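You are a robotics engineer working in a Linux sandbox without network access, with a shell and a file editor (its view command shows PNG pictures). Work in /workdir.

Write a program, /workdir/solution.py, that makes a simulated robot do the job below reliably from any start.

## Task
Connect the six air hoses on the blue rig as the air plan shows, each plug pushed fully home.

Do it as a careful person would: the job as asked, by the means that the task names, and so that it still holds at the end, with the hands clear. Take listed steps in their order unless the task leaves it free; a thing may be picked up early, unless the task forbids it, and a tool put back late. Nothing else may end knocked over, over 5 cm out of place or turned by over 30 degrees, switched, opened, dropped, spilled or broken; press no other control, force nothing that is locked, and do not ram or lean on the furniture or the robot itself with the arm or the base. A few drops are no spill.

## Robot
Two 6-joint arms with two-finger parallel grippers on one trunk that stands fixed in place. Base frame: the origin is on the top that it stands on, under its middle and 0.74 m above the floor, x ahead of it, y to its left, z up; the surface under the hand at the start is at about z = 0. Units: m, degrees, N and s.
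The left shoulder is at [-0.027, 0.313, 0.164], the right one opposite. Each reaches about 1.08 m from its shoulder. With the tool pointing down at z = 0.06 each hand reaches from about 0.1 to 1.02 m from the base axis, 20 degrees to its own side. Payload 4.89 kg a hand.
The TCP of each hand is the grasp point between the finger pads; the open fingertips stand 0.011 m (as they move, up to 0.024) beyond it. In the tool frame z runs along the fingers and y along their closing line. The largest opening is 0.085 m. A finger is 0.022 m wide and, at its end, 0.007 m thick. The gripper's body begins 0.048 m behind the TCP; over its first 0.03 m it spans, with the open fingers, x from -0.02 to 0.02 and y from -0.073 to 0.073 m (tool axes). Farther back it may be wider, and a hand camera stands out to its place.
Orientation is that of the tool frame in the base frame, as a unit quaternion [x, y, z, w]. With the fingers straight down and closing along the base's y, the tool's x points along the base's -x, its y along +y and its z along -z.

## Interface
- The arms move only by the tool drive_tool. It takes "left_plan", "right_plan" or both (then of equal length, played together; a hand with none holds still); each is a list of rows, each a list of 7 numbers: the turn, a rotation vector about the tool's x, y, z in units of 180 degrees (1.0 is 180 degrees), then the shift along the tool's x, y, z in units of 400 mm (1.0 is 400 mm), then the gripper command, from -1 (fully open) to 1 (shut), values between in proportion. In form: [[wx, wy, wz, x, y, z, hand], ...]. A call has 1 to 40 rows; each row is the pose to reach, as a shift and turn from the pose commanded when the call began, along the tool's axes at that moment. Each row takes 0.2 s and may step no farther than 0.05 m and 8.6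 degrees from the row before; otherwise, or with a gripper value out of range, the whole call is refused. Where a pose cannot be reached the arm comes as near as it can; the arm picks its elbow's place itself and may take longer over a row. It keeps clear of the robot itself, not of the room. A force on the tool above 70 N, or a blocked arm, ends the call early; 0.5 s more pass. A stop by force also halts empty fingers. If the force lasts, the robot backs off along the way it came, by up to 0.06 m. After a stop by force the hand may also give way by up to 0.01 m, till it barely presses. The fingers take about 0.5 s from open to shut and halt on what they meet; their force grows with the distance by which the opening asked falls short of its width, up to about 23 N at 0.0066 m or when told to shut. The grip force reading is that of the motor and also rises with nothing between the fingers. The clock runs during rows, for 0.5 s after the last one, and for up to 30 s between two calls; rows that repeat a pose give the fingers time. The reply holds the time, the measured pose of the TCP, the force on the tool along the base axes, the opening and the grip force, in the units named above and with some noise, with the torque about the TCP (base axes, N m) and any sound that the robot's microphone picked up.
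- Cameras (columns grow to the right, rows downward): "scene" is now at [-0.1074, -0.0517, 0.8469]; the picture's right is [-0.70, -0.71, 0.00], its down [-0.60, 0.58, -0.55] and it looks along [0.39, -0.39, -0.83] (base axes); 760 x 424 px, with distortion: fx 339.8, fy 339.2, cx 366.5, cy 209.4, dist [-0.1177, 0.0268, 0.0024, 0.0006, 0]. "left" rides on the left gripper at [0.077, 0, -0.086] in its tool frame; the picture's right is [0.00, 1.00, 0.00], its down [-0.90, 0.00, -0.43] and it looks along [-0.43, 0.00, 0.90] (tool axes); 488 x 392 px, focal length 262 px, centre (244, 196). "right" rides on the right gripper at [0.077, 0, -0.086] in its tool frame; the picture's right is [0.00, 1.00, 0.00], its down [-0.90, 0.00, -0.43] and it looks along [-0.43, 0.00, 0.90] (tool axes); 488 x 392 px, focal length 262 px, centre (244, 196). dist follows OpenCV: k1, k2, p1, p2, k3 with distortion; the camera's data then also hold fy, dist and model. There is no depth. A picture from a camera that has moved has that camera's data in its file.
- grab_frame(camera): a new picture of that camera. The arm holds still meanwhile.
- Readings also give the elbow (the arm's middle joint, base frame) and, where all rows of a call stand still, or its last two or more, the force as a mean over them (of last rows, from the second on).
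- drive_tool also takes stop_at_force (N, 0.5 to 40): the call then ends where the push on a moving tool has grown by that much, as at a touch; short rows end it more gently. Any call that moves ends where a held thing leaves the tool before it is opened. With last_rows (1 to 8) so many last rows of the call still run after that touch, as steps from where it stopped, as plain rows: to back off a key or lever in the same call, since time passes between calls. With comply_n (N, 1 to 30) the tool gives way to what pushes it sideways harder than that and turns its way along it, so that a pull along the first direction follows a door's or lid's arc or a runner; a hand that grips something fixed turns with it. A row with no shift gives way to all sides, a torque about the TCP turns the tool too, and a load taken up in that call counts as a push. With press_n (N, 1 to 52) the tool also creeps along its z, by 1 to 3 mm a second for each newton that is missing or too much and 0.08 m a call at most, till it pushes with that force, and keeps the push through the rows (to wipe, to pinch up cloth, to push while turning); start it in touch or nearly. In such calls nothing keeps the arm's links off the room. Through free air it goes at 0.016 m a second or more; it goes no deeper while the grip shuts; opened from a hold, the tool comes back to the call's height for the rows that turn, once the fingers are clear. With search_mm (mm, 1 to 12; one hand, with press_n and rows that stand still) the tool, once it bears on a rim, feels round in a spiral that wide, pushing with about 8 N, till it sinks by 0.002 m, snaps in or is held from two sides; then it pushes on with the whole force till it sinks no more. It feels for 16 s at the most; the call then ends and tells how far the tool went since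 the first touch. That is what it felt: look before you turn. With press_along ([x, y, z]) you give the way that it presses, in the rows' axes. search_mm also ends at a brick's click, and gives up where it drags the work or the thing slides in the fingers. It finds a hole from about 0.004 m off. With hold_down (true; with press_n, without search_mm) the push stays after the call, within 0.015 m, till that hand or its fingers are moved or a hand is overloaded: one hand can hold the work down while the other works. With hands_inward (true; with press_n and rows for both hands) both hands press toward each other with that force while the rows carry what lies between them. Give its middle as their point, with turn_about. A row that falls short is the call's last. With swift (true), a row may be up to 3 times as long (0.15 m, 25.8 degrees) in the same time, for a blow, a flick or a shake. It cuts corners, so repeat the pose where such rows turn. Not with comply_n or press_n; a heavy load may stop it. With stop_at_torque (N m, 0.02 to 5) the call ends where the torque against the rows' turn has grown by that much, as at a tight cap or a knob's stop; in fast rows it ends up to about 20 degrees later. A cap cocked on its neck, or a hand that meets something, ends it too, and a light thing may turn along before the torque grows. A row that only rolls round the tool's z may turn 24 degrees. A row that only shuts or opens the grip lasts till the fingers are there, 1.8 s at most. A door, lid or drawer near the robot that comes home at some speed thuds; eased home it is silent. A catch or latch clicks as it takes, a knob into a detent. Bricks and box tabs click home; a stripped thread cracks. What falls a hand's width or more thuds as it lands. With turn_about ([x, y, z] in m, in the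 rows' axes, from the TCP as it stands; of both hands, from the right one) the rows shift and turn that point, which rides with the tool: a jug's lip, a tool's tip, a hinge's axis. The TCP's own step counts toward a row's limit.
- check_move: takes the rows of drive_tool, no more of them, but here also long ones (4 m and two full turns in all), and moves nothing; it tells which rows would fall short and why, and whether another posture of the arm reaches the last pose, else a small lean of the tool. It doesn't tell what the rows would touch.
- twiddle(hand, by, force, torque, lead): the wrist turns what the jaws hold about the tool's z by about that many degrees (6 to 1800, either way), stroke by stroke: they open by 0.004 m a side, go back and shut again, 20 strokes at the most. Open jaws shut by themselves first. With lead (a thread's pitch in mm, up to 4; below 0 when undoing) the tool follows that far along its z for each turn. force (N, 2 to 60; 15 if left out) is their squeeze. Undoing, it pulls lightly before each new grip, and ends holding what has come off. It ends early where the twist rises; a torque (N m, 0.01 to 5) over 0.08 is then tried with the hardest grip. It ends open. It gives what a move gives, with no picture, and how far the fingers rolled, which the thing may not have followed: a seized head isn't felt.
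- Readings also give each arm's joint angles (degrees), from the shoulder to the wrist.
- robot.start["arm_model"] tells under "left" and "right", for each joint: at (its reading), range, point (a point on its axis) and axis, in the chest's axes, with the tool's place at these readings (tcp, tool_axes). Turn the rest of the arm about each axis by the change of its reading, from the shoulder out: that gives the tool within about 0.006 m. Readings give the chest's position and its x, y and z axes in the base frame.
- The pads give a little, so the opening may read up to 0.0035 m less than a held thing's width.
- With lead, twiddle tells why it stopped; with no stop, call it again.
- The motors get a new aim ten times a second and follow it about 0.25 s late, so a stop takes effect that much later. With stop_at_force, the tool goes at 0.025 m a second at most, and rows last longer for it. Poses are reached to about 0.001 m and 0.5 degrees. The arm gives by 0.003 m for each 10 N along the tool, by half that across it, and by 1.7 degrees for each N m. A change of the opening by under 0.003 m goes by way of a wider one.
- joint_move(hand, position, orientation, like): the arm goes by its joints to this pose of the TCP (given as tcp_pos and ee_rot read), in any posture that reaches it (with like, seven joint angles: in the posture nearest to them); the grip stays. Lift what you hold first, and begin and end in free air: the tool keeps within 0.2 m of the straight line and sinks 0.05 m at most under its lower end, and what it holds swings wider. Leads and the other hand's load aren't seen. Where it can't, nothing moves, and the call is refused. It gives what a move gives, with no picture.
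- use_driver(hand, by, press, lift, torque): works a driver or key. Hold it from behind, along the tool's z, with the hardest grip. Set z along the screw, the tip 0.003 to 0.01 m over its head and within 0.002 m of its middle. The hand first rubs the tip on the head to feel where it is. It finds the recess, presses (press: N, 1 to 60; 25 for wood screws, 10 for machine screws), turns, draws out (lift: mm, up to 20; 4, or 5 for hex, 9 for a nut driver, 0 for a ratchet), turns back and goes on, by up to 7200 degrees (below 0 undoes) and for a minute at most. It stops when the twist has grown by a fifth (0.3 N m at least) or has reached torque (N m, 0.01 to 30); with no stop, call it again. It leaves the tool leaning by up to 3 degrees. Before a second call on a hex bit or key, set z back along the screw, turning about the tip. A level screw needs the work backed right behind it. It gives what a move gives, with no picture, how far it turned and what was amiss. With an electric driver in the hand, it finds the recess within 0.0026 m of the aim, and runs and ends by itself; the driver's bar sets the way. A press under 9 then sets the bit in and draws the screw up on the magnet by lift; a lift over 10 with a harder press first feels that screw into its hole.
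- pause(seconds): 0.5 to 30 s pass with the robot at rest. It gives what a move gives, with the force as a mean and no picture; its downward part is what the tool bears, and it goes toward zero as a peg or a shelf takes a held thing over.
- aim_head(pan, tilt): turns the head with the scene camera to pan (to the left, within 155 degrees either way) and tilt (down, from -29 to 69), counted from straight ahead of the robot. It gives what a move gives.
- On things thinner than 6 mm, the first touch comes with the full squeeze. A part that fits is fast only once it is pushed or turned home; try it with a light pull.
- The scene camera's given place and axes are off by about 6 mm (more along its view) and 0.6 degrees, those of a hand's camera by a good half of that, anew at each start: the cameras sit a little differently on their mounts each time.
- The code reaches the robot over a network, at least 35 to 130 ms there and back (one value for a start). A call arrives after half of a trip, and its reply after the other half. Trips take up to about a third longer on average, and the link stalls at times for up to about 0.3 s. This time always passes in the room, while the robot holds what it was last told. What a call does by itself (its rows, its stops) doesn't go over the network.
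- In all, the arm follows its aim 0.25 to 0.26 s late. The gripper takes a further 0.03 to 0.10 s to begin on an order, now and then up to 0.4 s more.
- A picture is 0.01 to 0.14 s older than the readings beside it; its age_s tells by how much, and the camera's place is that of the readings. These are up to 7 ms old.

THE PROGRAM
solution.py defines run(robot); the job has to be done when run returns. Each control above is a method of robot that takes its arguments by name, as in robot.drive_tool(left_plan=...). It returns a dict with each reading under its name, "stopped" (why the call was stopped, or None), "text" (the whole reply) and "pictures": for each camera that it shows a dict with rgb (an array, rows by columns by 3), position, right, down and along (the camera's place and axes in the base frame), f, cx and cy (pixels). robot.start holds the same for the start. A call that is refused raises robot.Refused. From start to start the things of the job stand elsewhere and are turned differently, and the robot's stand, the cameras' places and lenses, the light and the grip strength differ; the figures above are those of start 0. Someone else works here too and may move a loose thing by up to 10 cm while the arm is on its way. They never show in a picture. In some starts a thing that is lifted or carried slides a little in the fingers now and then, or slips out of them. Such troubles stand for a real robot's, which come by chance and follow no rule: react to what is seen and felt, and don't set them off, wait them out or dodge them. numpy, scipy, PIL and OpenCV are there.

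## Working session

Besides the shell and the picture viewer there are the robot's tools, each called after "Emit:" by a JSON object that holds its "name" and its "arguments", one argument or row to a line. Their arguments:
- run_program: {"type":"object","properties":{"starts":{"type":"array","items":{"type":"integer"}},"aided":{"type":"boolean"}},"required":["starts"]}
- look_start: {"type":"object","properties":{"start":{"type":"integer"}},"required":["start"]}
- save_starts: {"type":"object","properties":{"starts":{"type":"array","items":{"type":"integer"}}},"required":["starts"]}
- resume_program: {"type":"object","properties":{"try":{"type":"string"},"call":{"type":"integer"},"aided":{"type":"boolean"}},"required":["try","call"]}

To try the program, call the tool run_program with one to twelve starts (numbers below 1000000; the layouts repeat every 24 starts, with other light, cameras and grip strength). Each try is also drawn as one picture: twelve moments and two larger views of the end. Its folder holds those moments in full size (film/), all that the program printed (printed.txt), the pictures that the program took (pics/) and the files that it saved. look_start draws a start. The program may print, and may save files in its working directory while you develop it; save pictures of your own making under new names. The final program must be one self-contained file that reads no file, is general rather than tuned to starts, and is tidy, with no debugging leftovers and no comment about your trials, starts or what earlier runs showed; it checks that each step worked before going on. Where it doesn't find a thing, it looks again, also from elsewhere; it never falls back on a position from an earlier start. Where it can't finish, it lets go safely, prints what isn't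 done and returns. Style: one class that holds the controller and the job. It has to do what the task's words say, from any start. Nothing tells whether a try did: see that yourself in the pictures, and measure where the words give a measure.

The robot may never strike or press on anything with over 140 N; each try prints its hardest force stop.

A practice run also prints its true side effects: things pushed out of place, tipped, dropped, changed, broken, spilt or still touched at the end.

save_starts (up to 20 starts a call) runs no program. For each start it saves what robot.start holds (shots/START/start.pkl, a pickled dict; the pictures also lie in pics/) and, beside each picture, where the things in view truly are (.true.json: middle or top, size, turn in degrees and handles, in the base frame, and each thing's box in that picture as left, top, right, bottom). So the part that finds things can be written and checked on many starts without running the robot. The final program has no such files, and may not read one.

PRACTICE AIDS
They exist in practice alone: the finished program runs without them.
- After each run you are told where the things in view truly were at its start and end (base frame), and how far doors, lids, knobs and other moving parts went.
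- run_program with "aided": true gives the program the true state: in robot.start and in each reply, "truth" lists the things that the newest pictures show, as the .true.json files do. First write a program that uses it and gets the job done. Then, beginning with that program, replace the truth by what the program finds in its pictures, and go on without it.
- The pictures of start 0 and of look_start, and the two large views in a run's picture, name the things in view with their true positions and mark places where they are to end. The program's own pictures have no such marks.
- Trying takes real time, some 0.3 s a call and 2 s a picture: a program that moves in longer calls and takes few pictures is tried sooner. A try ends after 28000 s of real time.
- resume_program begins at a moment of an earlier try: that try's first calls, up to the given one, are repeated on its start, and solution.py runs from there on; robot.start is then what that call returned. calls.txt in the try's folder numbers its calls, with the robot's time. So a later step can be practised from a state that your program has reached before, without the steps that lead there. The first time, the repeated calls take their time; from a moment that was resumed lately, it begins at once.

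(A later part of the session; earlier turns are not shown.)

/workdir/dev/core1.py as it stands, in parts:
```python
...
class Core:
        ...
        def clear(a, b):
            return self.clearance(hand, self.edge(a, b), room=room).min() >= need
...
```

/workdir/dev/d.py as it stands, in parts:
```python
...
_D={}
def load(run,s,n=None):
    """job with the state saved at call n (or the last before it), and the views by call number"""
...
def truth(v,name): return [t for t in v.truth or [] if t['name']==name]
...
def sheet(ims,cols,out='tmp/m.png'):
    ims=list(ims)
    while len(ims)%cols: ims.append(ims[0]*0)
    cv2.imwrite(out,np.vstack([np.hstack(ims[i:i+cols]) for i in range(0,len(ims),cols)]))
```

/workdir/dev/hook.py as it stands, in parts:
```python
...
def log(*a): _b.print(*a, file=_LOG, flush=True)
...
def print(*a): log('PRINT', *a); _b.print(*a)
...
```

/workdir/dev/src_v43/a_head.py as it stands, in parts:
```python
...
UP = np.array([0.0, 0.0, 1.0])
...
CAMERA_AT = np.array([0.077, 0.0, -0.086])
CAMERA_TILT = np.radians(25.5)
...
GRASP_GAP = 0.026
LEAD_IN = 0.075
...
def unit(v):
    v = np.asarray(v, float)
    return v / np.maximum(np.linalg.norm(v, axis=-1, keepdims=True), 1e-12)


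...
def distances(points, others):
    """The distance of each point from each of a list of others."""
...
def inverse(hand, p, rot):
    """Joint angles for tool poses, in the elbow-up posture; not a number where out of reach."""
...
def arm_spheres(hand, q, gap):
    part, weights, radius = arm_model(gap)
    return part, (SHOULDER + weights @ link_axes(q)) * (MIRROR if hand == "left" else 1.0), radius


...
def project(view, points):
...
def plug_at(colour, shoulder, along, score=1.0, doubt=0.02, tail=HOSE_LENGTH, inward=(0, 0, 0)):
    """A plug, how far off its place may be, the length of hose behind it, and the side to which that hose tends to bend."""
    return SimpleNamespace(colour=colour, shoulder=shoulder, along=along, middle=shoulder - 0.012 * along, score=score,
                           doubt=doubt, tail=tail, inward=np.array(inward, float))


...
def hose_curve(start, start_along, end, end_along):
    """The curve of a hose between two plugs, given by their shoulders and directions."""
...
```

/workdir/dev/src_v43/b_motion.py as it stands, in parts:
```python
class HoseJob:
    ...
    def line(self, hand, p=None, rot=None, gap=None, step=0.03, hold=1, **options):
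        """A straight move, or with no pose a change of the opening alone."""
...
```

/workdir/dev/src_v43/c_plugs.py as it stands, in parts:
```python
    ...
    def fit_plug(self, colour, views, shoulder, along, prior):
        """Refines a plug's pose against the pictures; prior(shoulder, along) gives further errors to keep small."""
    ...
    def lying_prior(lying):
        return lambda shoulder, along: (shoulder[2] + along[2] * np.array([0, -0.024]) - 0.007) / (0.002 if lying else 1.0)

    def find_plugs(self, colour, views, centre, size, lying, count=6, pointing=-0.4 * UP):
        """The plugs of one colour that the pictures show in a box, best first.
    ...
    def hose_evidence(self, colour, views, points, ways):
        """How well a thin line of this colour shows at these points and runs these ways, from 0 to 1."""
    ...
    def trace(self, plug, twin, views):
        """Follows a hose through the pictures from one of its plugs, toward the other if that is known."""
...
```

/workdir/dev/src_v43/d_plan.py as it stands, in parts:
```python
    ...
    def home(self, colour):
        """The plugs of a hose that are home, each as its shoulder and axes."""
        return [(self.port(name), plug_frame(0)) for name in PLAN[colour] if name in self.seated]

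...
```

```bash
cd /workdir && cat dev/d.py; cat tmp/z1.py; cat tmp/z2.py; cat dev/sh2.py; ls; ls tries | tail -5; ls tries/043* | head -30
```

```text
import os; os.environ["OPENBLAS_NUM_THREADS"]="1"
import pickle,sys,time,os,glob
os.chdir('/workdir/tmp'); exec(''.join(open(f).read() for f in sorted(glob.glob('/workdir/src/*.py')))); os.chdir('/workdir')
np.set_printoptions(precision=4, suppress=True, linewidth=200)
class R: pass
def job(s):
    r=R(); r.start=pickle.load(open(f'shots/{s%24}/start.pkl','rb')); return HoseJob(r)
def fixv(j,v):
    v.clear=v.clear.astype(np.float32)/255; h,w=v.clear.shape; v.maps={}
    v.to_robot=cv2.resize(v.to_robot.astype(np.float32)/127,(w,h),interpolation=cv2.INTER_NEAREST) if hasattr(v,'to_robot') else v.clear*2
    px=np.stack(np.meshgrid(np.arange(1.5,w,4),np.arange(1.5,h,4)),-1)
    v.range=cv2.resize(j.sight_range(v.pos,rays(v,px)).astype(np.float32),(w,h))
def data(s):
    f=sorted(glob.glob(f'runs/01[4-6]_start{s}/data.pkl'))[-1]; d=pickle.load(open(f,'rb')); j=job(s)
    j.rig,j.rig_fit,j.mount=d['rig'],d['fit'],d['mount']; j.card=card_at(j.rig+(0.135,0,0),0.0,0.12)
    for v in d['views']: fixv(j,v)
    j.choose_parking()
    for h in HANDS: j.balance(h,[v for v in d['views'] if v.camera==h]); j.aim[h]=forward(h,j.parking[h])
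    return j,d['views']
STARTS=[0,2,6,7,8,12,13,14,21]
_D={}
def load(run,s,n=None):
    """job with the state saved at call n (or the last before it), and the views by call number"""
    f=f'runs/{run:03d}_start{s}'
    if f not in _D: _D[f]=pickle.load(open(f+'/data.pkl','rb'))
    d=_D[f]; j=job(s)
    st=sorted(glob.glob(f+'/state*.pkl')); st=[x for x in st if n is None or int(x[-8:-4])<=n][-1]
    vars(j).update(pickle.load(open(st,'rb')))
    if j.card is None: j.card=card_at(j.rig+(0.135,0,0),0.0,0.12)
    V={}
    for v in d['views']:
        if v.clear.dtype==np.uint8:
            j.place(v,j.mount[v.camera]); fixv(j,v)
        V[v.n]=v
    j.overview=[V[i] for i in (sum(j.overview.values(),[]) if isinstance(j.overview,dict) else j.overview) if i in V]
    return j,V
def truth(v,name): return [t for t in v.truth or [] if t['name']==name]
def crop(v,p,r=50,z=3,marks=()):
    c=project(v,p); M=np.array([[z,0,z*(r-c[0])],[0,z,z*(r-c[1])]]); im=cv2.warpAffine(v.rgb,M,(2*r*z,2*r*z),flags=cv2.INTER_CUBIC)[...,::-1].copy()
    cl=cv2.warpAffine(v.clear,M,(2*r*z,2*r*z)); im[(cl>0.3)&(cl<0.7)]=(0,255,255)
    for m in marks:
        q=(project(v,m)@M[:,:2].T+M[:,2]).reshape(-1,2)
        for a in q: cv2.circle(im,tuple(np.round(a).astype(int).tolist()),2,(255,0,255),-1)
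    cv2.putText(im,str(v.n),(5,15),0,0.5,(0,255,255),1); return im
def sheet(ims,cols,out='tmp/m.png'):
    ims=list(ims)
    while len(ims)%cols: ims.append(ims[0]*0)
    cv2.imwrite(out,np.vstack([np.hstack(ims[i:i+cols]) for i in range(0,len(ims),cols)]))
import pickle,sys,glob,numpy as np
for d in sorted(glob.glob('runs/0[34][0-9]_start*')):
    try: V=pickle.load(open(d+'/data.pkl','rb'))
    except Exception: continue
    rig=V['rig']; out={}
    if rig is None: continue
    P={"1": (0.069, 0.110, 0.070), "2": (0.069, 0.066, 0.070), "3": (0.069, 0.022, 0.070),"4": (0.069, -0.022, 0.070), "5": (0.069, -0.066, 0.070), "6": (0.069, -0.110, 0.070),"KNOCK": (-0.012, 0.070, 0.054), "BLOW": (-0.012, -0.064, 0.054),"LIFT UP": (-0.089, 0.099, 0.044), "LIFT DOWN": (-0.089, 0.045, 0.044),"GATE OPEN": (-0.089, -0.037, 0.044), "GATE SHUT": (-0.089, -0.091, 0.044)}
    for v in V['views']:
        for t in v.truth or []:
            if t['name'].endswith('hose plug'):
                c=np.array(t['centre'])
                for k,p in P.items():
                    e=c-rig-p
                    if np.hypot(*e[:2])<0.004 and -0.003<e[2]<0.02:
                        h=round(e[2]*1000,1); L=out.setdefault(k,[])
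                        if not L or abs(L[-1][1]-h)>0.3: L.append((v.n,h))
    odd={k:L for k,L in out.items() if any(h>1.6 for n,h in L)}
    if odd: print(d,odd)
import pickle,sys,numpy as np
run,s,col=int(sys.argv[1]),int(sys.argv[2]),sys.argv[3]
V=pickle.load(open('runs/%03d_start%d/data.pkl'%(run,s),'rb'))['views']; last=None
for v in V:
    for t in v.truth or []:
        if t['name']==col+' air hose':
            P=np.array(t['corners'])
            if last is None or np.abs(P-last).max()>0.01: print(v.n,v.camera,P[[0,len(P)//4,len(P)//2,3*len(P)//4,-1]].round(3).tolist()); last=P
import pickle,cv2,numpy as np,sys
from types import SimpleNamespace
run=int(sys.argv[1]); ims=[]; D={}
for a in sys.argv[2:]:
    s,ns=a.split(':'); s=int(s)
    d=pickle.load(open('/workdir/runs/%03d_start%d/data.pkl'%(run,s),'rb')); V={v.n:v for v in d['views']}
    for n in map(int,ns.split(',')):
        n=max(k for k in V if k<=n); im=V[n].rgb[...,::-1].copy(); cv2.putText(im,'s%d %d %s'%(s,n,V[n].camera),(5,18),0,0.6,(0,255,255),2); ims.append(im)
while len(ims)%3: ims.append(ims[0]*0)
cv2.imwrite('/workdir/tmp/m.png',np.vstack([np.hstack(ims[i:i+3]) for i in range(0,len(ims),3)]))
b.sh
dev
lb.sh
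lf.sh
lg.sh
pics
runs
shots
sm.sh
solution.py
src
start0
tmpls: cannot access 'tries': No such file or directory
ls: cannot access 'tries/043*': No such file or directory
```

```bash
cd /workdir && for s in 5 11 16 19 20; do echo "-- $s"; grep -n "missed" runs/043_start$s/log.txt | grep "!!" | head -5; done; grep -n -B9 "!!  the .* missed" runs/043_start5/log.txt | cut -c1-230 | head -30;  grep -n -B8 "!!  the .* missed" runs/043_start16/log.txt | cut -c1-230 | head -30
```

```text
-- 5
119: !!  the yellow hose was missed
255: !!  the blue hose was missed
-- 11
249: !!  the black hose was missed
-- 16
100: !!  the yellow hose was missed
108: !!  the yellow hose was missed
-- 19
47: !!  the orange hose was missed
64: !!  the orange hose was missed
-- 20
290: !!  the black hose was missed
110-  give_up #141 right (0 s)
111-  set_down #141  (0 s)
112-== yellow #141 t 655
113-  choose_pick #141 yellow r sleeve lean40 f-1 c0.10 from350 fitter right (7 s)
114-  find_plugs #146 yellow: [ 0.238  -0.7663  0.007 ] [-0.98  0.19  0.  ] 0.99 | [ 0.2469 -0.7214  0.007 ] [-0.98  0.2   0.  ] 0.98 (1 s)
115-  sight_lying #146 under [] truth [[0.248, -0.722, 0.007, -101.0, 90], [0.239, -0.767, 0.007, -101.0, 90]] (10 s)
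116-  choose_pick #146 yellow r sleeve lean40 f-1 c0.08 from349 fitter right (0 s)
117-   #150 right rows 9 t 687 F [0.3, -0.4, 1.8] gap 0.0261 {'stop_at_force': 8} ['stopped in row 7 (right hand): the force on the tool changed']
118- ! take failed: the yellow hose was missed
119: !!  the yellow hose was missed
--
246-  sight_lying #398 under [] truth [[0.36, -0.62, 0.007, -82.0, 90], [0.366, -0.666, 0.007, -83.0, 90]] (12 s)
247-  choose_pick #398 blue r stem lean0 f+1 c0.23 from277 fitter left (0 s)
248-  take #403 r stem lean0 f+1 c0.23 from3 gap 0.0061 (0 s)
249-== blue #403 t 1692
250-  carry #406 c0.78 (0 of 16)  r [0.54  0.069 0.462] [ 0.74 -0.64  0.19] twist 0 (1 s)
251-  find_plugs #412 blue: [0.4964 0.1199 0.2183] [ 0.32 -0.27 -0.91] 0.81 | [0.4666 0.1091 0.1786] [ 0.48 -0.24 -0.85] 0.50 | [0.4741 0.1124 0.1904] [ 0.36 -0.25 -0.9 ] 0.49 | [0.4397 0.0998 0.1437] [ 0.68 -0.17 -0.71] 0.49 (1 s
252-  sight_plug #412 [410, 412] truth [[0.496, 0.12, 0.22, -45.0, 25], [0.539, 0.07, 0.461, -171.0, 101]] (1 s)
253-  offer inward z -0.93 error [ 0.018  0.01  -0.003] angle 3 2
254- ! take failed: the blue hose was missed
255: !!  the blue hose was missed
92-  carry #187 c0.69 (1 of 16)  r [ 0.308 -0.283  0.267] [-0.35  0.36 -0.87] l [ 0.243 -0.308  0.517] [-0.93 -0.07  0.37] twist -30 (5 s)
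93-  give_up #190 right (0 s)
94-== yellow #190 t 813
95-  carry #194 c0.88 (0 of 16)  l [0.216 0.24  0.448] [-0.01  1.   -0.02] twist 0 (1 s)
96-  find_plugs #201 yellow: [0.2133 0.1442 0.2511] [-0.29  0.34 -0.89] 0.93 | [0.1958 0.2053 0.2461] [-0.11 -0.25 -0.96] 0.48 (1 s)
97-  sight_plug #201 [196, 201] truth [[0.217, 0.238, 0.448, -1.0, 89], [0.215, 0.143, 0.252, -4.0, 27]] (3 s)
98-  offer inward z -0.60 error [-0.029 -0.015  0.018] angle 24 2
99- ! take failed: the yellow hose was missed
100: !!  the yellow hose was missed
101-PRINT the yellow hose was missed; trying again
102-== yellow #210 t 948
103-  carry #213 c0.77 (0 of 16)  l [0.253 0.292 0.539] [-0.08  0.96  0.26] twist 0 (0 s)
104-  find_plugs #221 yellow: [0.2592 0.219  0.3098] [-0.28  0.39 -0.88] 0.89 (1 s)
105-  sight_plug #221 [215, 221] truth [[0.254, 0.291, 0.539, 2.0, 106], [0.26, 0.218, 0.31, -6.0, 29]] (2 s)
106-  offer inward z -0.47 error [-0.03  -0.004  0.019] angle 23 2
107- ! take failed: the yellow hose was missed
108: !!  the yellow hose was missed
```

```bash
cd /workdir && sed -n 205,222p runs/043_start16/calls.txt | cut -c1-260; sed -n 412,420p runs/043_start5/calls.txt | cut -c1-260; for s in 11 19 20; do grep -B6 "!!  the .* missed" runs/043_start$s/log.txt | cut -c1-200; done; cat tmp/sh.py
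```

```text
205 935.8 s drive_tool
206 938.0 s drive_tool
207 939.5 s drive_tool
208 940.7 s drive_tool
209 942.3 s drive_tool
210 948.4 s drive_tool
211 955.7 s drive_tool
212 959.1 s drive_tool
213 983.0 s drive_tool
214 987.5 s drive_tool
215 987.6 s grab_frame
216 991.3 s drive_tool
217 994.2 s drive_tool
218 1001.2 s drive_tool
219 1004.8 s drive_tool
220 1012.9 s drive_tool
221 1013.0 s grab_frame
222 1021.9 s drive_tool
412 1774.7 s grab_frame
413 1790.1 s drive_tool
414 1790.2 s grab_frame
415 1792.7 s drive_tool
416 1794.8 s drive_tool
417 1796.0 s drive_tool
418 1797.2 s drive_tool
419 1798.8 s drive_tool
420 1804.8 s drive_tool
  find_plugs #458 black: [ 0.3312 -0.0655  0.322 ] [-0.4   0.65 -0.65] 0.74 | [ 0.3267 -0.0962  0.3079] [-0.43  0.58 -0.69] 0.39 (8 s)
  search_held #458 True (9 s)
  find_plugs #463 black: [ 0.331  -0.0649  0.3221] [-0.4   0.67 -0.62] 0.98 | [ 0.3192 -0.0642  0.3412] [ 0.16  0.34 -0.93] 0.65 | [ 0.3155 -0.0609  0.3406] [-0.72  0.68 -0.09] 0.45 (1 s)
  sight_plug #463 [460, 463] truth [[0.343, -0.008, 0.449, -87.0, 103], [0.333, -0.065, 0.323, -162.0, 51]] (1 s)
  offer inward z -0.56 error [-0.064  0.004  0.115] angle 31 2
 ! take failed: the black hose was missed
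 !!  the black hose was missed
  find_plugs #102 orange: [0.3919 0.1033 0.2622] [ 0.7   0.13 -0.7 ] 0.33 (8 s)
  search_held #102 True (10 s)
  find_plugs #109 orange: [0.3904 0.1034 0.2617] [ 0.37 -0.13 -0.92] 0.79 | [0.3544 0.1169 0.2277] [ 0.32 -0.14 -0.94] 0.47 | [0.4152 0.093  0.286 ] [ 0.92 -0.36 -0.14] 0.40 | [0.3767 0.0762 0.2279] [
  sight_plug #109 [105, 109] truth [[0.391, 0.104, 0.263, -26.0, 24], [0.462, 0.046, 0.49, -89.0, 81]] (3 s)
  offer inward z -0.78 error [-0.034 -0.002  0.035] angle 24 2
 ! take failed: the orange hose was missed
 !!  the orange hose was missed
--
== orange #132 t 541
  carry #134 c0.46 (0 of 16)  r [0.552 0.012 0.44 ] [ 0.53 -0.81  0.26] twist 0 (0 s)
  find_plugs #142 orange: [0.4647 0.0557 0.2315] [ 0.41 -0.11 -0.9 ] 0.68 (1 s)
  sight_plug #142 [139, 142] truth [[0.463, 0.057, 0.232, -22.0, 25], [0.543, 0.006, 0.45, -67.0, 78]] (2 s)
  offer inward z -0.74 error [-0.03  -0.003  0.04 ] angle 23 2
 ! take failed: the orange hose was missed
 !!  the orange hose was missed
== black #564 t 2096
  carry #566 c1.60 (0 of 16)  r [ 0.373 -0.312  0.494] [0.98 0.15 0.16] twist 0 (0 s)
  find_plugs #570 black: [ 0.2393 -0.3504  0.2566] [-0.53 -0.41 -0.74] 0.92 (1 s)
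  sight_plug #570 [568, 570] truth [[0.373, -0.312, 0.494, -86.0, 102], [0.239, -0.349, 0.258, 109.0, 42]] (2 s)
  offer inward z -0.63 error [-0.056 -0.054 -0.   ] angle 68 2
 ! take failed: the black hose was missed
 !!  the black hose was missed
import sys,cv2,glob,numpy as np
run=sys.argv[1]; ims=[]
for a in sys.argv[2:]:
    s,ns=a.split(':')
    for n in ns.split(','):
        f=glob.glob(f'runs/{run}_start{s}/pics/{int(n):03d}_*.png')
        if not f: print('no',s,n); continue
        im=cv2.resize(cv2.imread(f[0]),(366,294)); cv2.putText(im,f's{s} {n}',(5,15),0,0.5,(0,255,255),1); ims.append(im)
while len(ims)%4: ims.append(ims[0]*0)
cv2.imwrite('tmp/m.png',np.vstack([np.hstack(ims[i:i+4]) for i in range(0,len(ims),4)]))
```

```bash
cd /workdir && cat > tmp/z6.py <<'E'
exec(open('dev/d.py').read())
ims=[]
for s,col,ns in ((5,'blue',(410,412)),(16,'yellow',(196,201)),(16,'yellow',(215,221)),(11,'black',(460,463)),(19,'orange',(105,109)),(19,'orange',(139,142)),(20,'black',(568,570))):
    try: j,V=load(43,s,ns[0])
    except Exception as e: print(s,e); continue
    n3=min(k for k in V if k>ns[1]); vs=[V[k] for k in ns]; v=V[n3]
    T=lambda v:[(np.array(t['centre']),t['yaw'],t['tilt']) for t in truth(v,col+' hose plug')]
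    t0=min(T(vs[1]),key=lambda t:t[0][2]); t1=min(T(v),key=lambda t:t[0][2]) if T(v) else None
    ps=j.find_plugs(col,vs,t0[0],np.full(3,0.03),False,4); p=ps[0]
    sh,al=j.fit_plug(col,vs+[v],p.shoulder,p.along,j.lying_prior(False))
    print(s,n3,'before',t0,'at look',t1,'fit2',p.shoulder,'fit3',sh,al)
    im=v.rgb[...,::-1].copy()
    for q in project(v,sh+np.outer([-0.024,0,0.03],al)): cv2.circle(im,tuple(q.round().astype(int).tolist()),2,(255,0,255),-1)
    cv2.putText(im,'s%d %d'%(s,n3),(5,15),0,0.5,(0,255,255),1); ims.append(im); _D.clear()
sheet(ims,4)
E
python tmp/z6.py
```

```text
5 414 before (array([0.496, 0.12 , 0.22 ]), -45.0, 25) at look (array([0.496, 0.12 , 0.22 ]), -45.0, 25) fit2 [0.4964 0.1199 0.2183] fit3 [0.4974 0.1198 0.2187] [ 0.3621 -0.2755 -0.8905]
16 204 before (array([0.215, 0.143, 0.252]), -4.0, 27) at look (array([0.217, 0.145, 0.251]), 0.0, 27) fit2 [0.2133 0.1442 0.2511] fit3 [0.2142 0.1448 0.2513] [-0.2863  0.3143 -0.9051]
16 223 before (array([0.26 , 0.218, 0.31 ]), -6.0, 29) at look (array([0.261, 0.218, 0.31 ]), -6.0, 29) fit2 [0.2592 0.219  0.3098] fit3 [0.2599 0.2191 0.3099] [-0.2575  0.4059 -0.8769]
11 465 before (array([ 0.333, -0.065,  0.323]), -162.0, 51) at look (array([ 0.333, -0.065,  0.323]), -162.0, 51) fit2 [ 0.331  -0.0648  0.3221] fit3 [ 0.3311 -0.0648  0.3217] [-0.4005  0.6675 -0.6277]
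19 112 before (array([0.391, 0.104, 0.263]), -26.0, 24) at look (array([0.391, 0.104, 0.263]), -26.0, 24) fit2 [0.3904 0.1034 0.2617] fit3 [0.3909 0.1034 0.2619] [ 0.3858 -0.123  -0.9143]
19 144 before (array([0.463, 0.057, 0.232]), -22.0, 25) at look (array([0.463, 0.057, 0.232]), -22.0, 25) fit2 [0.4648 0.0556 0.2315] fit3 [0.464  0.0561 0.2312] [ 0.4156 -0.0958 -0.9045]
20 573 before (array([ 0.239, -0.349,  0.258]), 109.0, 42) at look (array([ 0.239, -0.349,  0.258]), 109.0, 42) fit2 [ 0.2391 -0.3502  0.2565] fit3 [ 0.2395 -0.3503  0.2563] [-0.5335 -0.3888 -0.7511]
```

View /workdir/tmp/m.png

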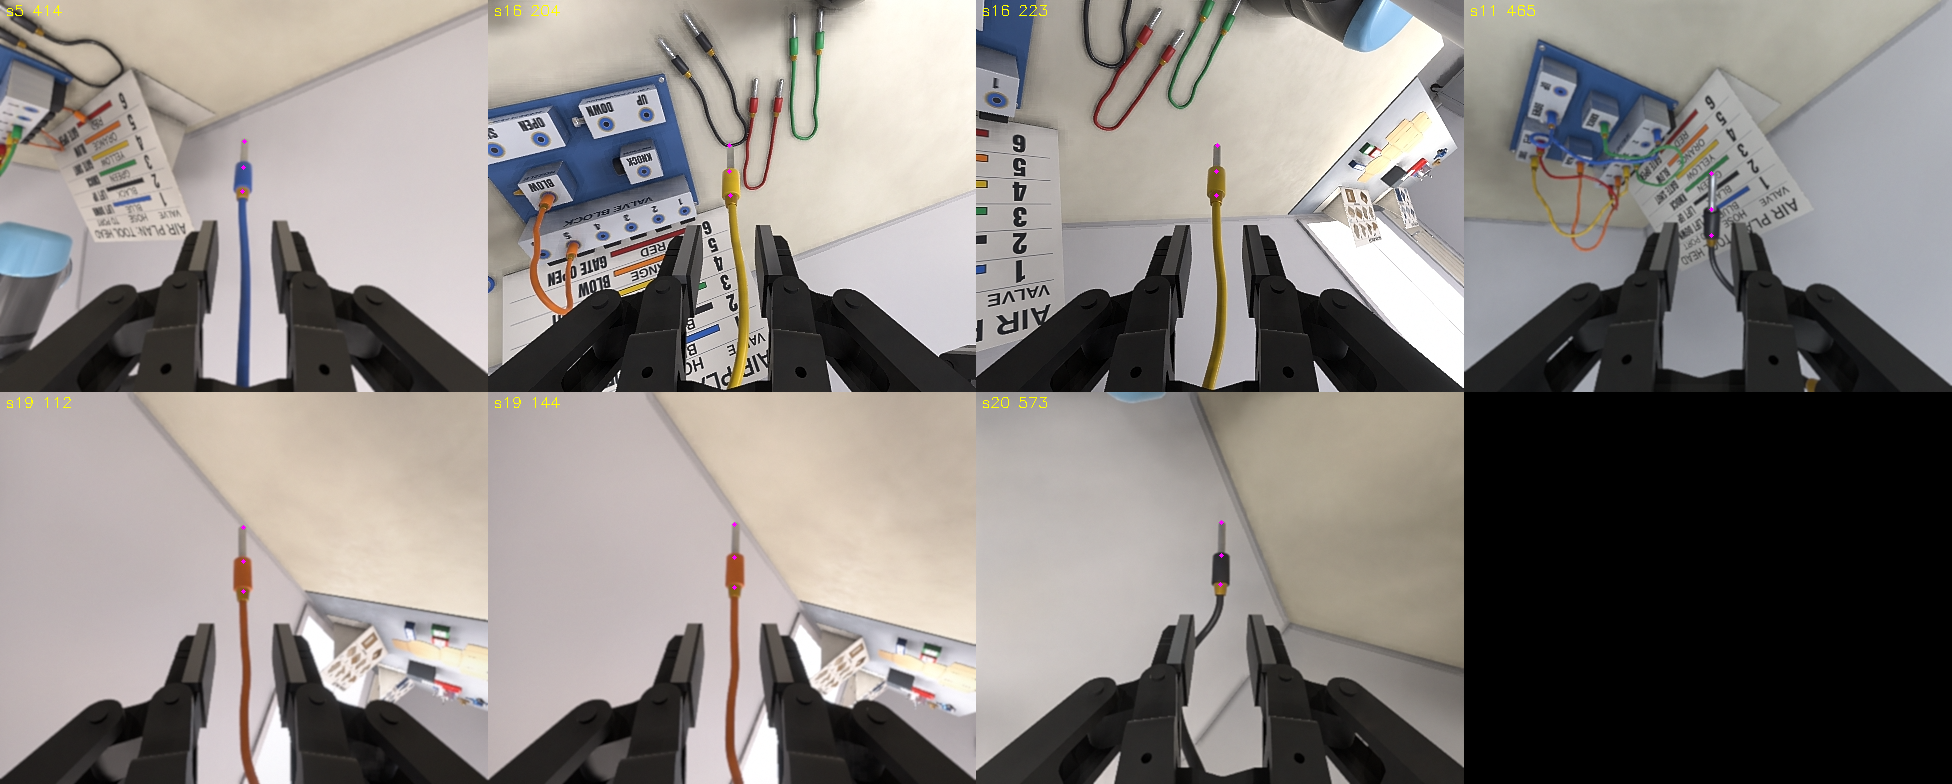

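```bash
cd /workdir && cat > tmp/z7.py <<'E'
exec(open('dev/d.py').read())
import re
def depth(hand,p,rot,pts):
    q=inverse(hand,p,rot); part,c,r=arm_spheres(hand,q,GRASP_GAP); c,r=c[part>2],r[part>2]
    return (distances(c,pts)-r[:,None]).min()-0.003
def fine(P,n=120): return make_interp_spline(np.arange(len(P)),P,1)(np.linspace(0,len(P)-1,n))
rows=[]
for s in (5,10,11,15,16,19,20,3):
    L=open(f'runs/043_start{s}/log.txt').read().split('\n')
    for i,l in enumerate(L):
        m=re.match(r'  sight_plug #\d+ \[([\d, ]+)\]',l)
        if not m or not L[i+1].startswith('  offer'): continue
        ns=[int(x) for x in m.group(1).split(',')]
        hd=[x for x in L[:i] if x.startswith('== ') and 'inspect' not in x][-1]; col=hd.split()[1]
        nxt=[x for x in L[i+1:i+12] if x.startswith('  take') or x.startswith(' ! take') or x.startswith(' !!')]
        if not nxt: continue
        j,V=load(43,s,ns[0]); vs=[V[k] for k in ns]; later=[k for k in V if k>ns[-1]]
        if not later: continue
        v=V[min(later)]; hand=v.camera
        H=truth(vs[-1],col+' air hose'); T=[np.array(t['centre']) for t in truth(vs[-1],col+' hose plug')]
        fl=[x for x in L[:i] if x.startswith('  find_plugs')][-1]; nums=[float(x) for x in re.findall(r'-?\d+\.\d*',fl.split('|')[0].split(':')[1])]
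        plug=plug_at(col,np.array(nums[:3]),unit(nums[3:6]))
        if not H: continue
        P=np.array(H[0]['corners']); P=P if np.linalg.norm(P[0]-plug.shoulder)<np.linalg.norm(P[-1]-plug.shoulder) else P[::-1]
        pos,R=v.given; # rows: right, down, along
        rot=np.stack([-R[1],R[0],R[2]],-1)@Rotation.from_rotvec([0,CAMERA_TILT,0]).as_matrix(); p=pos-rot@CAMERA_AT
        p=p+LEAD_IN*rot[:,2]
        if np.linalg.norm(p-plug.shoulder)>0.05: continue
        cl=[x for x in L[:i] if x.startswith('  carry')][-1]; nums=[float(x) for x in re.findall(r'-?\d+\.\d*',cl[cl.index('['):].split('twist')[0])]
        if j.home(col): tw=plug_at(col,j.home(col)[0][0],-UP)
        else: tw=plug_at(col,np.array(nums[:3]),unit(nums[3:6]))
        t=time.process_time(); line=j.trace(plug,tw,vs); t=time.process_time()-t
        mod=hose_curve(plug.shoulder,plug.along,tw.shoulder,tw.along)
        Pf=fine(P); e=distances(line[:16],Pf).min(-1).max(); em=distances(mod[:13],Pf).min(-1).max(); ea=distances(line,Pf).min(-1).max(); ema=distances(mod,Pf).min(-1).max()
        print(s,ns[-1],col[:3],'H' if j.home(col) else '-',len(P),'true %.0f trace %.0f model %.0f'%tuple(1000*depth(hand,p,rot,x[k:]) for x,k in ((Pf,8),(fine(line),8),(fine(mod),8))),'err12 %.0f/%.0f all %.0f/%.0f'%(e*1e3,em*1e3,ea*1e3,ema*1e3),'%.1fs'%t,nxt[0][2:45],flush=True)
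    _D.clear()
E
timeout 560 python tmp/z7.py > tmp/z7.txt 2>&1; grep -c . tmp/z7.txt; grep " - " tmp/z7.txt | sort -k7,7n | cut -c1-140 | head -70
```

```text
8
5 55 ora - 4 true 105 trace 54 model 65 err12 146/146 all 146/146 0.6s take #60 l stem lean20 f+1 c0.46 from64 gap
```

```bash
cd /workdir && cat tmp/z7.txt | cut -c1-200; python - <<'E'
exec(open('dev/d.py').read())
j,V=load(43,5,55); v=V[55]
for t in v.truth: 
    if 'orange' in t['name']: print(t)
E
```

```text
5 55 ora - 4 true 105 trace 54 model 65 err12 146/146 all 146/146 0.6s take #60 l stem lean20 f+1 c0.46 from64 gap
Traceback (most recent call last):
  File "/workdir/tmp/z7.py", line 17, in <module>
    j,V=load(43,s,ns[0]); vs=[V[k] for k in ns]; later=[k for k in V if k>ns[-1]]
        ~~~~^^^^^^^^^^^^
  File "<string>", line 26, in load
  File "<string>", line 7, in job
TypeError: 'numpy.ndarray' object is not callable
{'name': 'orange air hose', 'centre': [0.259, -0.125, 0.478], 'corners': [[0.247, -0.035, 0.544], [0.269, -0.181, 0.484], [0.27, -0.181, 0.492], [0.247, -0.035, 0.544]], 'top_z': 0.544}
{'name': 'orange hose plug', 'centre': [0.247, -0.085, 0.333], 'size': [0.014, 0.014, 0.062], 'yaw': 94.0, 'tilt': 27, 'foot_top_z': [0.302, 0.365]}
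{'name': 'orange hose plug', 'centre': [0.242, -0.006, 0.541], 'size': [0.014, 0.014, 0.062], 'yaw': 31.0, 'tilt': 84, 'foot_top_z': [0.529, 0.552]}
```

```bash
cd /workdir && python - <<'E'
s=open('tmp/z7.py').read()
s=s.replace("pos,R=v.given","pos,Q=v.given").replace("np.stack([-R[1],R[0],R[2]],-1)","np.stack([-Q[1],Q[0],Q[2]],-1)")
s=s.replace("        if not H: continue\n        P=np.array(H[0]['corners']); P=P if np.linalg.norm(P[0]-plug.shoulder)<np.linalg.norm(P[-1]-plug.shoulder) else P[::-1]\n","")
a=s.index("        Pf=fine(P)"); b=s.index("    _D.clear()")
s=s[:a]+"""        ev=j.hose_evidence(col,vs,line,unit(np.gradient(line,axis=0))); ev3=j.hose_evidence(col,[v],line,unit(np.gradient(line,axis=0)))
        print(s,ns[-1],col[:3],'H' if j.home(col) else '-','trace %.0f model %.0f'%tuple(1000*depth(hand,p,rot,x[8:]) for x in (fine(line),fine(mod))),'ev %.2f %.2f third %.2f'%(ev[:14].mean(),ev[14:].mean(),ev3[:10].mean()),'dev %.0f'%(1000*distances(line[:16],fine(mod)).min(-1).max()),nxt[0][2:45],flush=True)
"""+s[b:]
open('tmp/z7.py','w').write(s)
E
timeout 560 python tmp/z7.py > tmp/z7.txt 2>&1; grep -c . tmp/z7.txt; grep " - " tmp/z7.txt | sort -k6,6n | cut -c1-120 | head -45; grep " H " tmp/z7.txt | sort -k6,6n | cut -c1-120 | head -8
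```

```text
110
16 536 yel - trace -34 model 10 ev 0.76 0.85 third 0.83 dev 62 take #542 l sleeve lean62 f+1 c1.78 from58 
15 526 bla - trace -18 model 5 ev 0.90 0.93 third 0.40 dev 29 take #531 l sleeve lean62 f+1 c1.02 from158
19 128 ora - trace -13 model 22 ev 0.42 0.90 third 0.00 dev 19  take failed: the orange hose is no longer 
3 513 bla - trace -2 model 6 ev 0.81 0.87 third 0.49 dev 68  take failed: the black hose is no longer t
5 412 blu - trace 0 model 8 ev 0.89 0.91 third 0.84 dev 17  take failed: the blue hose was missed
20 570 bla - trace 1 model 18 ev 0.89 0.95 third 0.45 dev 26  take failed: the black hose was missed
5 503 bla - trace 3 model 12 ev 0.88 0.83 third 0.61 dev 22 take #509 l sleeve lean62 f+1 c0.83 from72 
19 109 ora - trace 7 model 25 ev 0.95 0.87 third 0.84 dev 25  take failed: the orange hose was missed
11 387 blu - trace 10 model 7 ev 0.87 0.89 third 0.75 dev 44 take #393 r sleeve lean62 f+1 c1.26 from195
10 226 red - trace 11 model 7 ev 0.93 0.83 third 0.65 dev 28 take #232 l sleeve lean62 f+1 c0.86 from81 
16 162 yel - trace 11 model 8 ev 0.96 0.94 third 0.84 dev 7 take #168 r sleeve lean62 f+1 c0.11 from303
16 201 yel - trace 11 model 5 ev 0.96 0.92 third 0.11 dev 16  take failed: the yellow hose was missed
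16 221 yel - trace 11 model 5 ev 0.95 0.37 third 0.75 dev 29  take failed: the yellow hose was missed
20 157 yel - trace 12 model 9 ev 0.95 0.93 third 0.75 dev 10 take #164 l sleeve lean62 f+1 c0.55 from56 
11 463 bla - trace 13 model 62 ev 0.82 0.89 third 0.35 dev 35  take failed: the black hose was missed
19 142 ora - trace 13 model 23 ev 0.92 0.76 third 0.27 dev 46  take failed: the orange hose was missed
20 229 red - trace 13 model 20 ev 0.89 0.93 third 0.70 dev 14 take #235 r sleeve lean48 f+1 c0.69 from273
11 545 bla - trace 14 model 4 ev 0.88 0.95 third 0.27 dev 52 take #550 r sleeve lean48 f+1 c2.70 from63 
3 339 blu - trace 14 model 20 ev 0.90 0.93 third 0.82 dev 9 take #345 l sleeve lean49 f+1 c0.33 from75 
15 376 blu - trace 16 model 22 ev 0.71 0.25 third 0.81 dev 24 take #382 l sleeve lean49 f+1 c0.31 from92 
20 586 bla - trace 16 model 34 ev 0.60 0.86 third 0.46 dev 63 take #591 l sleeve lean25 f+1 c1.34 from182
20 95 ora - trace 16 model 19 ev 0.97 0.95 third 0.84 dev 17 take #100 r sleeve lean49 f+1 c0.23 from274
5 112 ora - trace 16 model 21 ev 0.63 0.86 third 0.56 dev 84 take #117 r sleeve lean48 f+1 c0.71 from236
5 429 blu - trace 16 model 20 ev 0.51 0.29 third 0.78 dev 15 take #435 l sleeve lean48 f+1 c0.36 from190
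19 162 ora - trace 17 model 4 ev 0.92 0.93 third 0.88 dev 25 take #168 l sleeve lean30 f-1 c0.45 from85 
5 189 yel - trace 17 model 24 ev 0.93 0.93 third 0.93 dev 22 take #197 r sleeve lean30 f-1 c0.44 from349
20 397 blu - trace 19 model 26 ev 0.90 0.91 third 0.93 dev 21 take #402 r sleeve lean30 f-1 c0.26 from3 g
11 490 bla - trace 36 model 81 ev 0.79 0.87 third 0.76 dev 40 take #495 l stem lean-25 f+1 c2.17 from122 
10 194 red - trace 51 model 68 ev 0.87 0.90 third 0.37 dev 44 take #199 r stem lean20 f+1 c0.66 from261 g
16 179 yel - trace 51 model 47 ev 0.96 0.92 third 0.75 dev 28 take #185 l stem lean20 f-1 c2.40 from238 g
19 426 blu - trace 51 model 62 ev 0.88 0.94 third 0.42 dev 37 take #432 l stem lean20 f+1 c0.99 from183 g
19 549 bla - trace 51 model 63 ev 0.88 0.91 third 0.27 dev 22 take #554 r stem lean20 f+1 c1.30 from324 g
5 607 ora - trace 51 model 61 ev 0.97 0.95 third 0.33 dev 16 take #612 l stem lean20 f+1 c3.01 from169 g
10 363 blu - trace 52 model 65 ev 0.86 0.68 third 0.37 dev 15 take #368 r stem lean20 f+1 c0.55 from269 g
15 440 bla - trace 52 model 61 ev 0.89 0.93 third 0.37 dev 21 take #445 r stem lean20 f+1 c0.95 from230 g
16 250 red - trace 52 model 56 ev 0.90 0.95 third 0.74 dev 20 take #255 l stem lean20 f-1 c1.86 from103 g
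16 322 gre - trace 52 model 64 ev 0.88 0.00 third 0.37 dev 32 take #327 r stem lean20 f+1 c0.87 from257 g
10 125 yel - trace 53 model 64 ev 0.96 0.93 third 0.47 dev 22 take #130 r stem lean20 f+1 c0.97 from212 g
10 294 gre - trace 53 model 63 ev 0.90 0.87 third 0.44 dev 24 take #299 r stem lean20 f+1 c0.44 from225 g
16 453 bla - trace 53 model 65 ev 0.78 0.90 third 0.29 dev 38 take #459 r stem lean20 f+1 c1.07 from315 g
3 273 gre - trace 53 model 65 ev 0.78 0.80 third 0.37 dev 22 take #278 r stem lean20 f+1 c0.55 from287 g
10 429 bla - trace 54 model 65 ev 0.77 0.61 third 0.46 dev 25 take #434 r stem lean20 f+1 c0.99 from224 g
11 142 yel - trace 54 model 66 ev 0.96 0.93 third 0.36 dev 17 take #148 l stem lean20 f+1 c0.44 from103 g
5 55 ora - trace 54 model 65 ev 0.93 0.94 third 0.42 dev 18 take #60 l stem lean20 f+1 c0.46 from64 gap
16 59 ora - trace 55 model 65 ev 0.80 0.07 third 0.27 dev 53 take #64 l stem lean20 f+1 c0.35 from122 ga
3 230 red H trace -39 model 15 ev 0.88 0.94 third 0.78 dev 75 take #235 r sleeve lean55 f+1 c1.52 from266
11 227 red H trace -22 model 8 ev 0.88 0.93 third 0.68 dev 59 take #233 r sleeve lean40 f-1 c1.06 from274
15 211 red H trace -19 model 16 ev 0.90 0.92 third 0.48 dev 49 take #217 r sleeve lean40 f-1 c1.44 from271
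20 418 blu H trace -18 model 10 ev 0.71 0.16 third 0.59 dev 53 take #423 r sleeve lean62 f+1 c0.81 from223
5 293 red H trace -18 model 15 ev 0.84 0.92 third 0.70 dev 36 take #301 r sleeve lean40 f-1 c1.66 from280
19 316 red H trace -12 model 14 ev 0.84 0.89 third 0.50 dev 76 take #322 r sleeve lean48 f+1 c1.58 from264
3 97 ora H trace -11 model 8 ev 0.94 0.94 third 0.56 dev 76 take #104 r sleeve lean48 f+1 c0.53 from272
15 261 red H trace -7 model 22 ev 0.80 0.91 third 0.37 dev 65 take #269 r sleeve lean48 f+1 c0.89 from279
```

```bash
cd /workdir && for s in 5 10 11 15 16 18 19 20; do echo "-- $s: $(grep '^ !! \|^CHECK \[.[A-Z0-9]' runs/043_start$s/log.txt | sed 's/ !!  //; s/the //' | cut -c1-40 | tr '\n' ';')"; done; grep -h "^PRESS" runs/043_start{5,10,11,15,16,19,20}/log.txt | cut -c1-110 | awk 'NR%3==0' | head -30
```

```text
-- 5: orange plug did not go in;orange plug did not go in;hose was held up on the way;hose was held up on the way;left hand was caught and has let go;yellow hose was missed;blue hose was missed;no way to take offered orange plug;
-- 10: red plug did not go in;red plug did not go in;
-- 11: blue plug did not go in;blue plug did not go in;black hose was missed;black plug did not go in;black plug did not go in;
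-- 15: hose was held up on the way;hose was held up on the way;black plug did not go in;black plug did not go in;offered black plug was not seen;black plug did not go in;black plug did not go in;black hose is not where it was;black hose was not found;black hose was not found;black hose was not found;black hose was not found;black hose was not found;black hose was not found;black hose was not found;black hose was not found;black hose was not found;black hose was not found;black hose was not found;black hose was not found;black hose was not found;black hose was not found;
-- 16: no way to take offered yellow plug;no way to carry hose on;no way to carry hose on;yellow hose was missed;yellow hose was missed;
-- 18: blue hose was missed;right hand was caught and has let go;
-- 19: orange hose slipped from the right hand;orange hose was missed;orange hose is no longer there;orange hose was missed;no place to look from;offered blue plug was not seen;no place to look from;offered blue plug was not seen;offered black plug was not seen;no place to look from;no place to look from;hose was held up on the way;hose was held up on the way;free black plug was not found;free black plug was not where it was exp;free black plug was not found;no place to look from;no place to look from;no place to look from;no place to look from;no place to look from;no place to look from;no place to look from;no place to look from;no place to look from;
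-- 20: orange plug did not go in;orange plug did not go in;green hose is not where it was;green hose was not found;green hose was not found;green hose was not found;green hose was not found;black plug did not go in;offered black plug was not seen;offered black plug was not seen;black hose was missed;green hose was not found;green hose was not found;green hose was not found;green hose was not found;green hose was not found;green hose was not found;green hose was not found;green hose was not found;green hose was not found;green hose was not found;green hose was not found;green hose was not found;green hose was not found;green hose was not found;
PRESS h 17.5 F0 [1.8, 1.0, 3.8] -> went 20.2 F [0.3, 2.6, 19.8] True False
PRESS h 16.9 F0 [-0.7, -1.8, 5.8] -> went 15.9 F [-2.6, 2.8, 21.0] True False
PRESS h 20.1 F0 [-0.7, 0.8, 8.8] -> went 20.5 F [1.0, 4.2, 24.2] True False
PRESS h 16.6 F0 [-0.2, -2.9, 4.1] -> went 16.9 F [0.3, -0.5, 0.5] True True
PRESS h 16.7 F0 [-0.1, -2.6, 3.4] -> went 16.2 F [-0.7, 0.2, 1.0] True True
PRESS h 16.2 F0 [0.6, -0.2, 0.1] -> went 22.0 F [-0.8, 0.9, 3.4] False False
PRESS h 16.8 F0 [-0.3, 0.6, 2.0] -> went 16.2 F [0.3, -0.9, 1.1] True True
PRESS h 18.5 F0 [-0.4, 0.7, 6.0] -> went 17.9 F [0.6, 0.8, 0.8] True True
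PRESS h 16.0 F0 [1.6, 1.2, 3.0] -> went 18.9 F [1.1, 0.3, 22.2] True False
PRESS h 17.7 F0 [1.9, -0.5, 4.2] -> went 20.4 F [-3.9, -0.5, 21.3] True False
PRESS h 15.5 F0 [1.9, 1.1, 2.9] -> went 15.3 F [-1.1, 2.7, 16.0] True False
PRESS h 2.3 F0 [-0.5, 1.1, 1.3] -> went 3.8 F [-4.4, -1.9, 13.3] False False
PRESS h 16.6 F0 [-0.4, 0.7, 2.7] -> went 18.9 F [-4.2, -1.2, 20.9] True False
PRESS h 17.9 F0 [-3.0, 1.1, 5.7] -> went 19.6 F [-0.7, 0.6, 0.4] True True
PRESS h 16.0 F0 [1.5, 3.0, 3.0] -> went 17.4 F [0.5, 0.6, 0.3] True True
PRESS h 16.8 F0 [-0.2, -0.4, 5.7] -> went 18.9 F [-0.2, 0.6, 23.8] True False
PRESS h 18.4 F0 [-0.4, 0.1, 4.0] -> went 18.7 F [-3.8, 3.3, 18.2] True False
PRESS h 7.8 F0 [0.4, -0.4, 1.1] -> went 7.5 F [1.7, 2.9, 14.2] False False
PRESS h 17.7 F0 [4.3, 0.5, 3.3] -> went 17.3 F [0.2, 0.5, 1.0] True True
PRESS h 16.3 F0 [-2.8, -0.1, 3.3] -> went 15.0 F [-0.9, -0.4, 0.9] True True
PRESS h 16.7 F0 [-0.2, 0.2, 3.0] -> went 16.9 F [-1.2, -0.3, 19.9] True False
PRESS h 19.6 F0 [0.9, 6.6, 11.8] -> went 4.0 F [1.5, 5.8, 1.4] False True
PRESS h 17.2 F0 [0.2, 3.1, 3.3] -> went 16.4 F [-1.2, 3.2, 16.2] True False
PRESS h 16.8 F0 [-3.3, 2.7, 3.3] -> went 18.8 F [-6.3, 1.7, 19.6] True False
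PRESS h 18.3 F0 [-1.3, 1.1, 5.0] -> went 18.4 F [-3.6, 3.8, 18.8] True False
PRESS h 17.2 F0 [0.1, 0.1, 4.1] -> went 17.6 F [2.2, 2.8, 21.2] True False
PRESS h 16.3 F0 [-0.7, -1.2, 0.3] -> went 22.2 F [1.4, -1.0, 4.5] False False
PRESS h 17.4 F0 [-2.5, 1.1, 3.3] -> went 16.1 F [-1.3, 0.0, 0.5] True True
PRESS h 16.8 F0 [2.4, -3.6, 4.0] -> went 17.9 F [-0.2, 0.5, 0.7] True True
PRESS h 17.2 F0 [-0.6, -1.3, 2.1] -> went 11.9 F [2.2, 0.9, 1.7] False True
```

```bash
cd /workdir && cat tmp/z5.py | head -40; ls tmp/z5*
```

```text
exec(open('dev/d.py').read())
rows=pickle.load(open('tmp/pecks.pkl','rb'))
import gc
last=None
for r in rows:
    if not r[2] or 'UNREADY' in r[3] or not r[0].startswith('043'): continue
    s=int(r[0].split('start')[1])
    if s in (0,18): continue
    if s!=last: _D.clear(); gc.collect(); last=s
    j=job(s); vars(j).update(pickle.load(open('runs/%s/state%04d.pkl'%(r[0],r[1]),'rb')))
    holds=sorted(j.held.values(), key=lambda hold: (hold.ready, hold.hand != j.fitter)); hand=holds[0].hand
    starts=[(j.held[n],j.joints(n)) for n in (hand,OTHER[hand])]
    t=time.time()
    try: entry,steps,tw=j.plan_carry(j.fittings(starts,j.twist,100))
    except Failed: print(r[0],r[1],'fail'); continue
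    moves=[(j.held[h],q) for h,q in steps.items()]
    L=j.strain(moves)[0]; hm=j.hose_margin(moves)
    trav=[np.degrees(np.abs(np.diff(q,axis=0)).sum(0)).round().max() for q in steps.values()]
    print(r[0][9:],r[1],r[7],'n',r[4],'x %.1f'%r[6],'tw',r[8],'/%.0f'%np.degrees(tw),'L0 %.3f max %.3f'%(L[0],L.max()),'hm0 %.3f min %.3f'%(hm[0],hm.min()),'travel',trav,'c %.1f'%entry[0],flush=True)
tmp/z5.py
```

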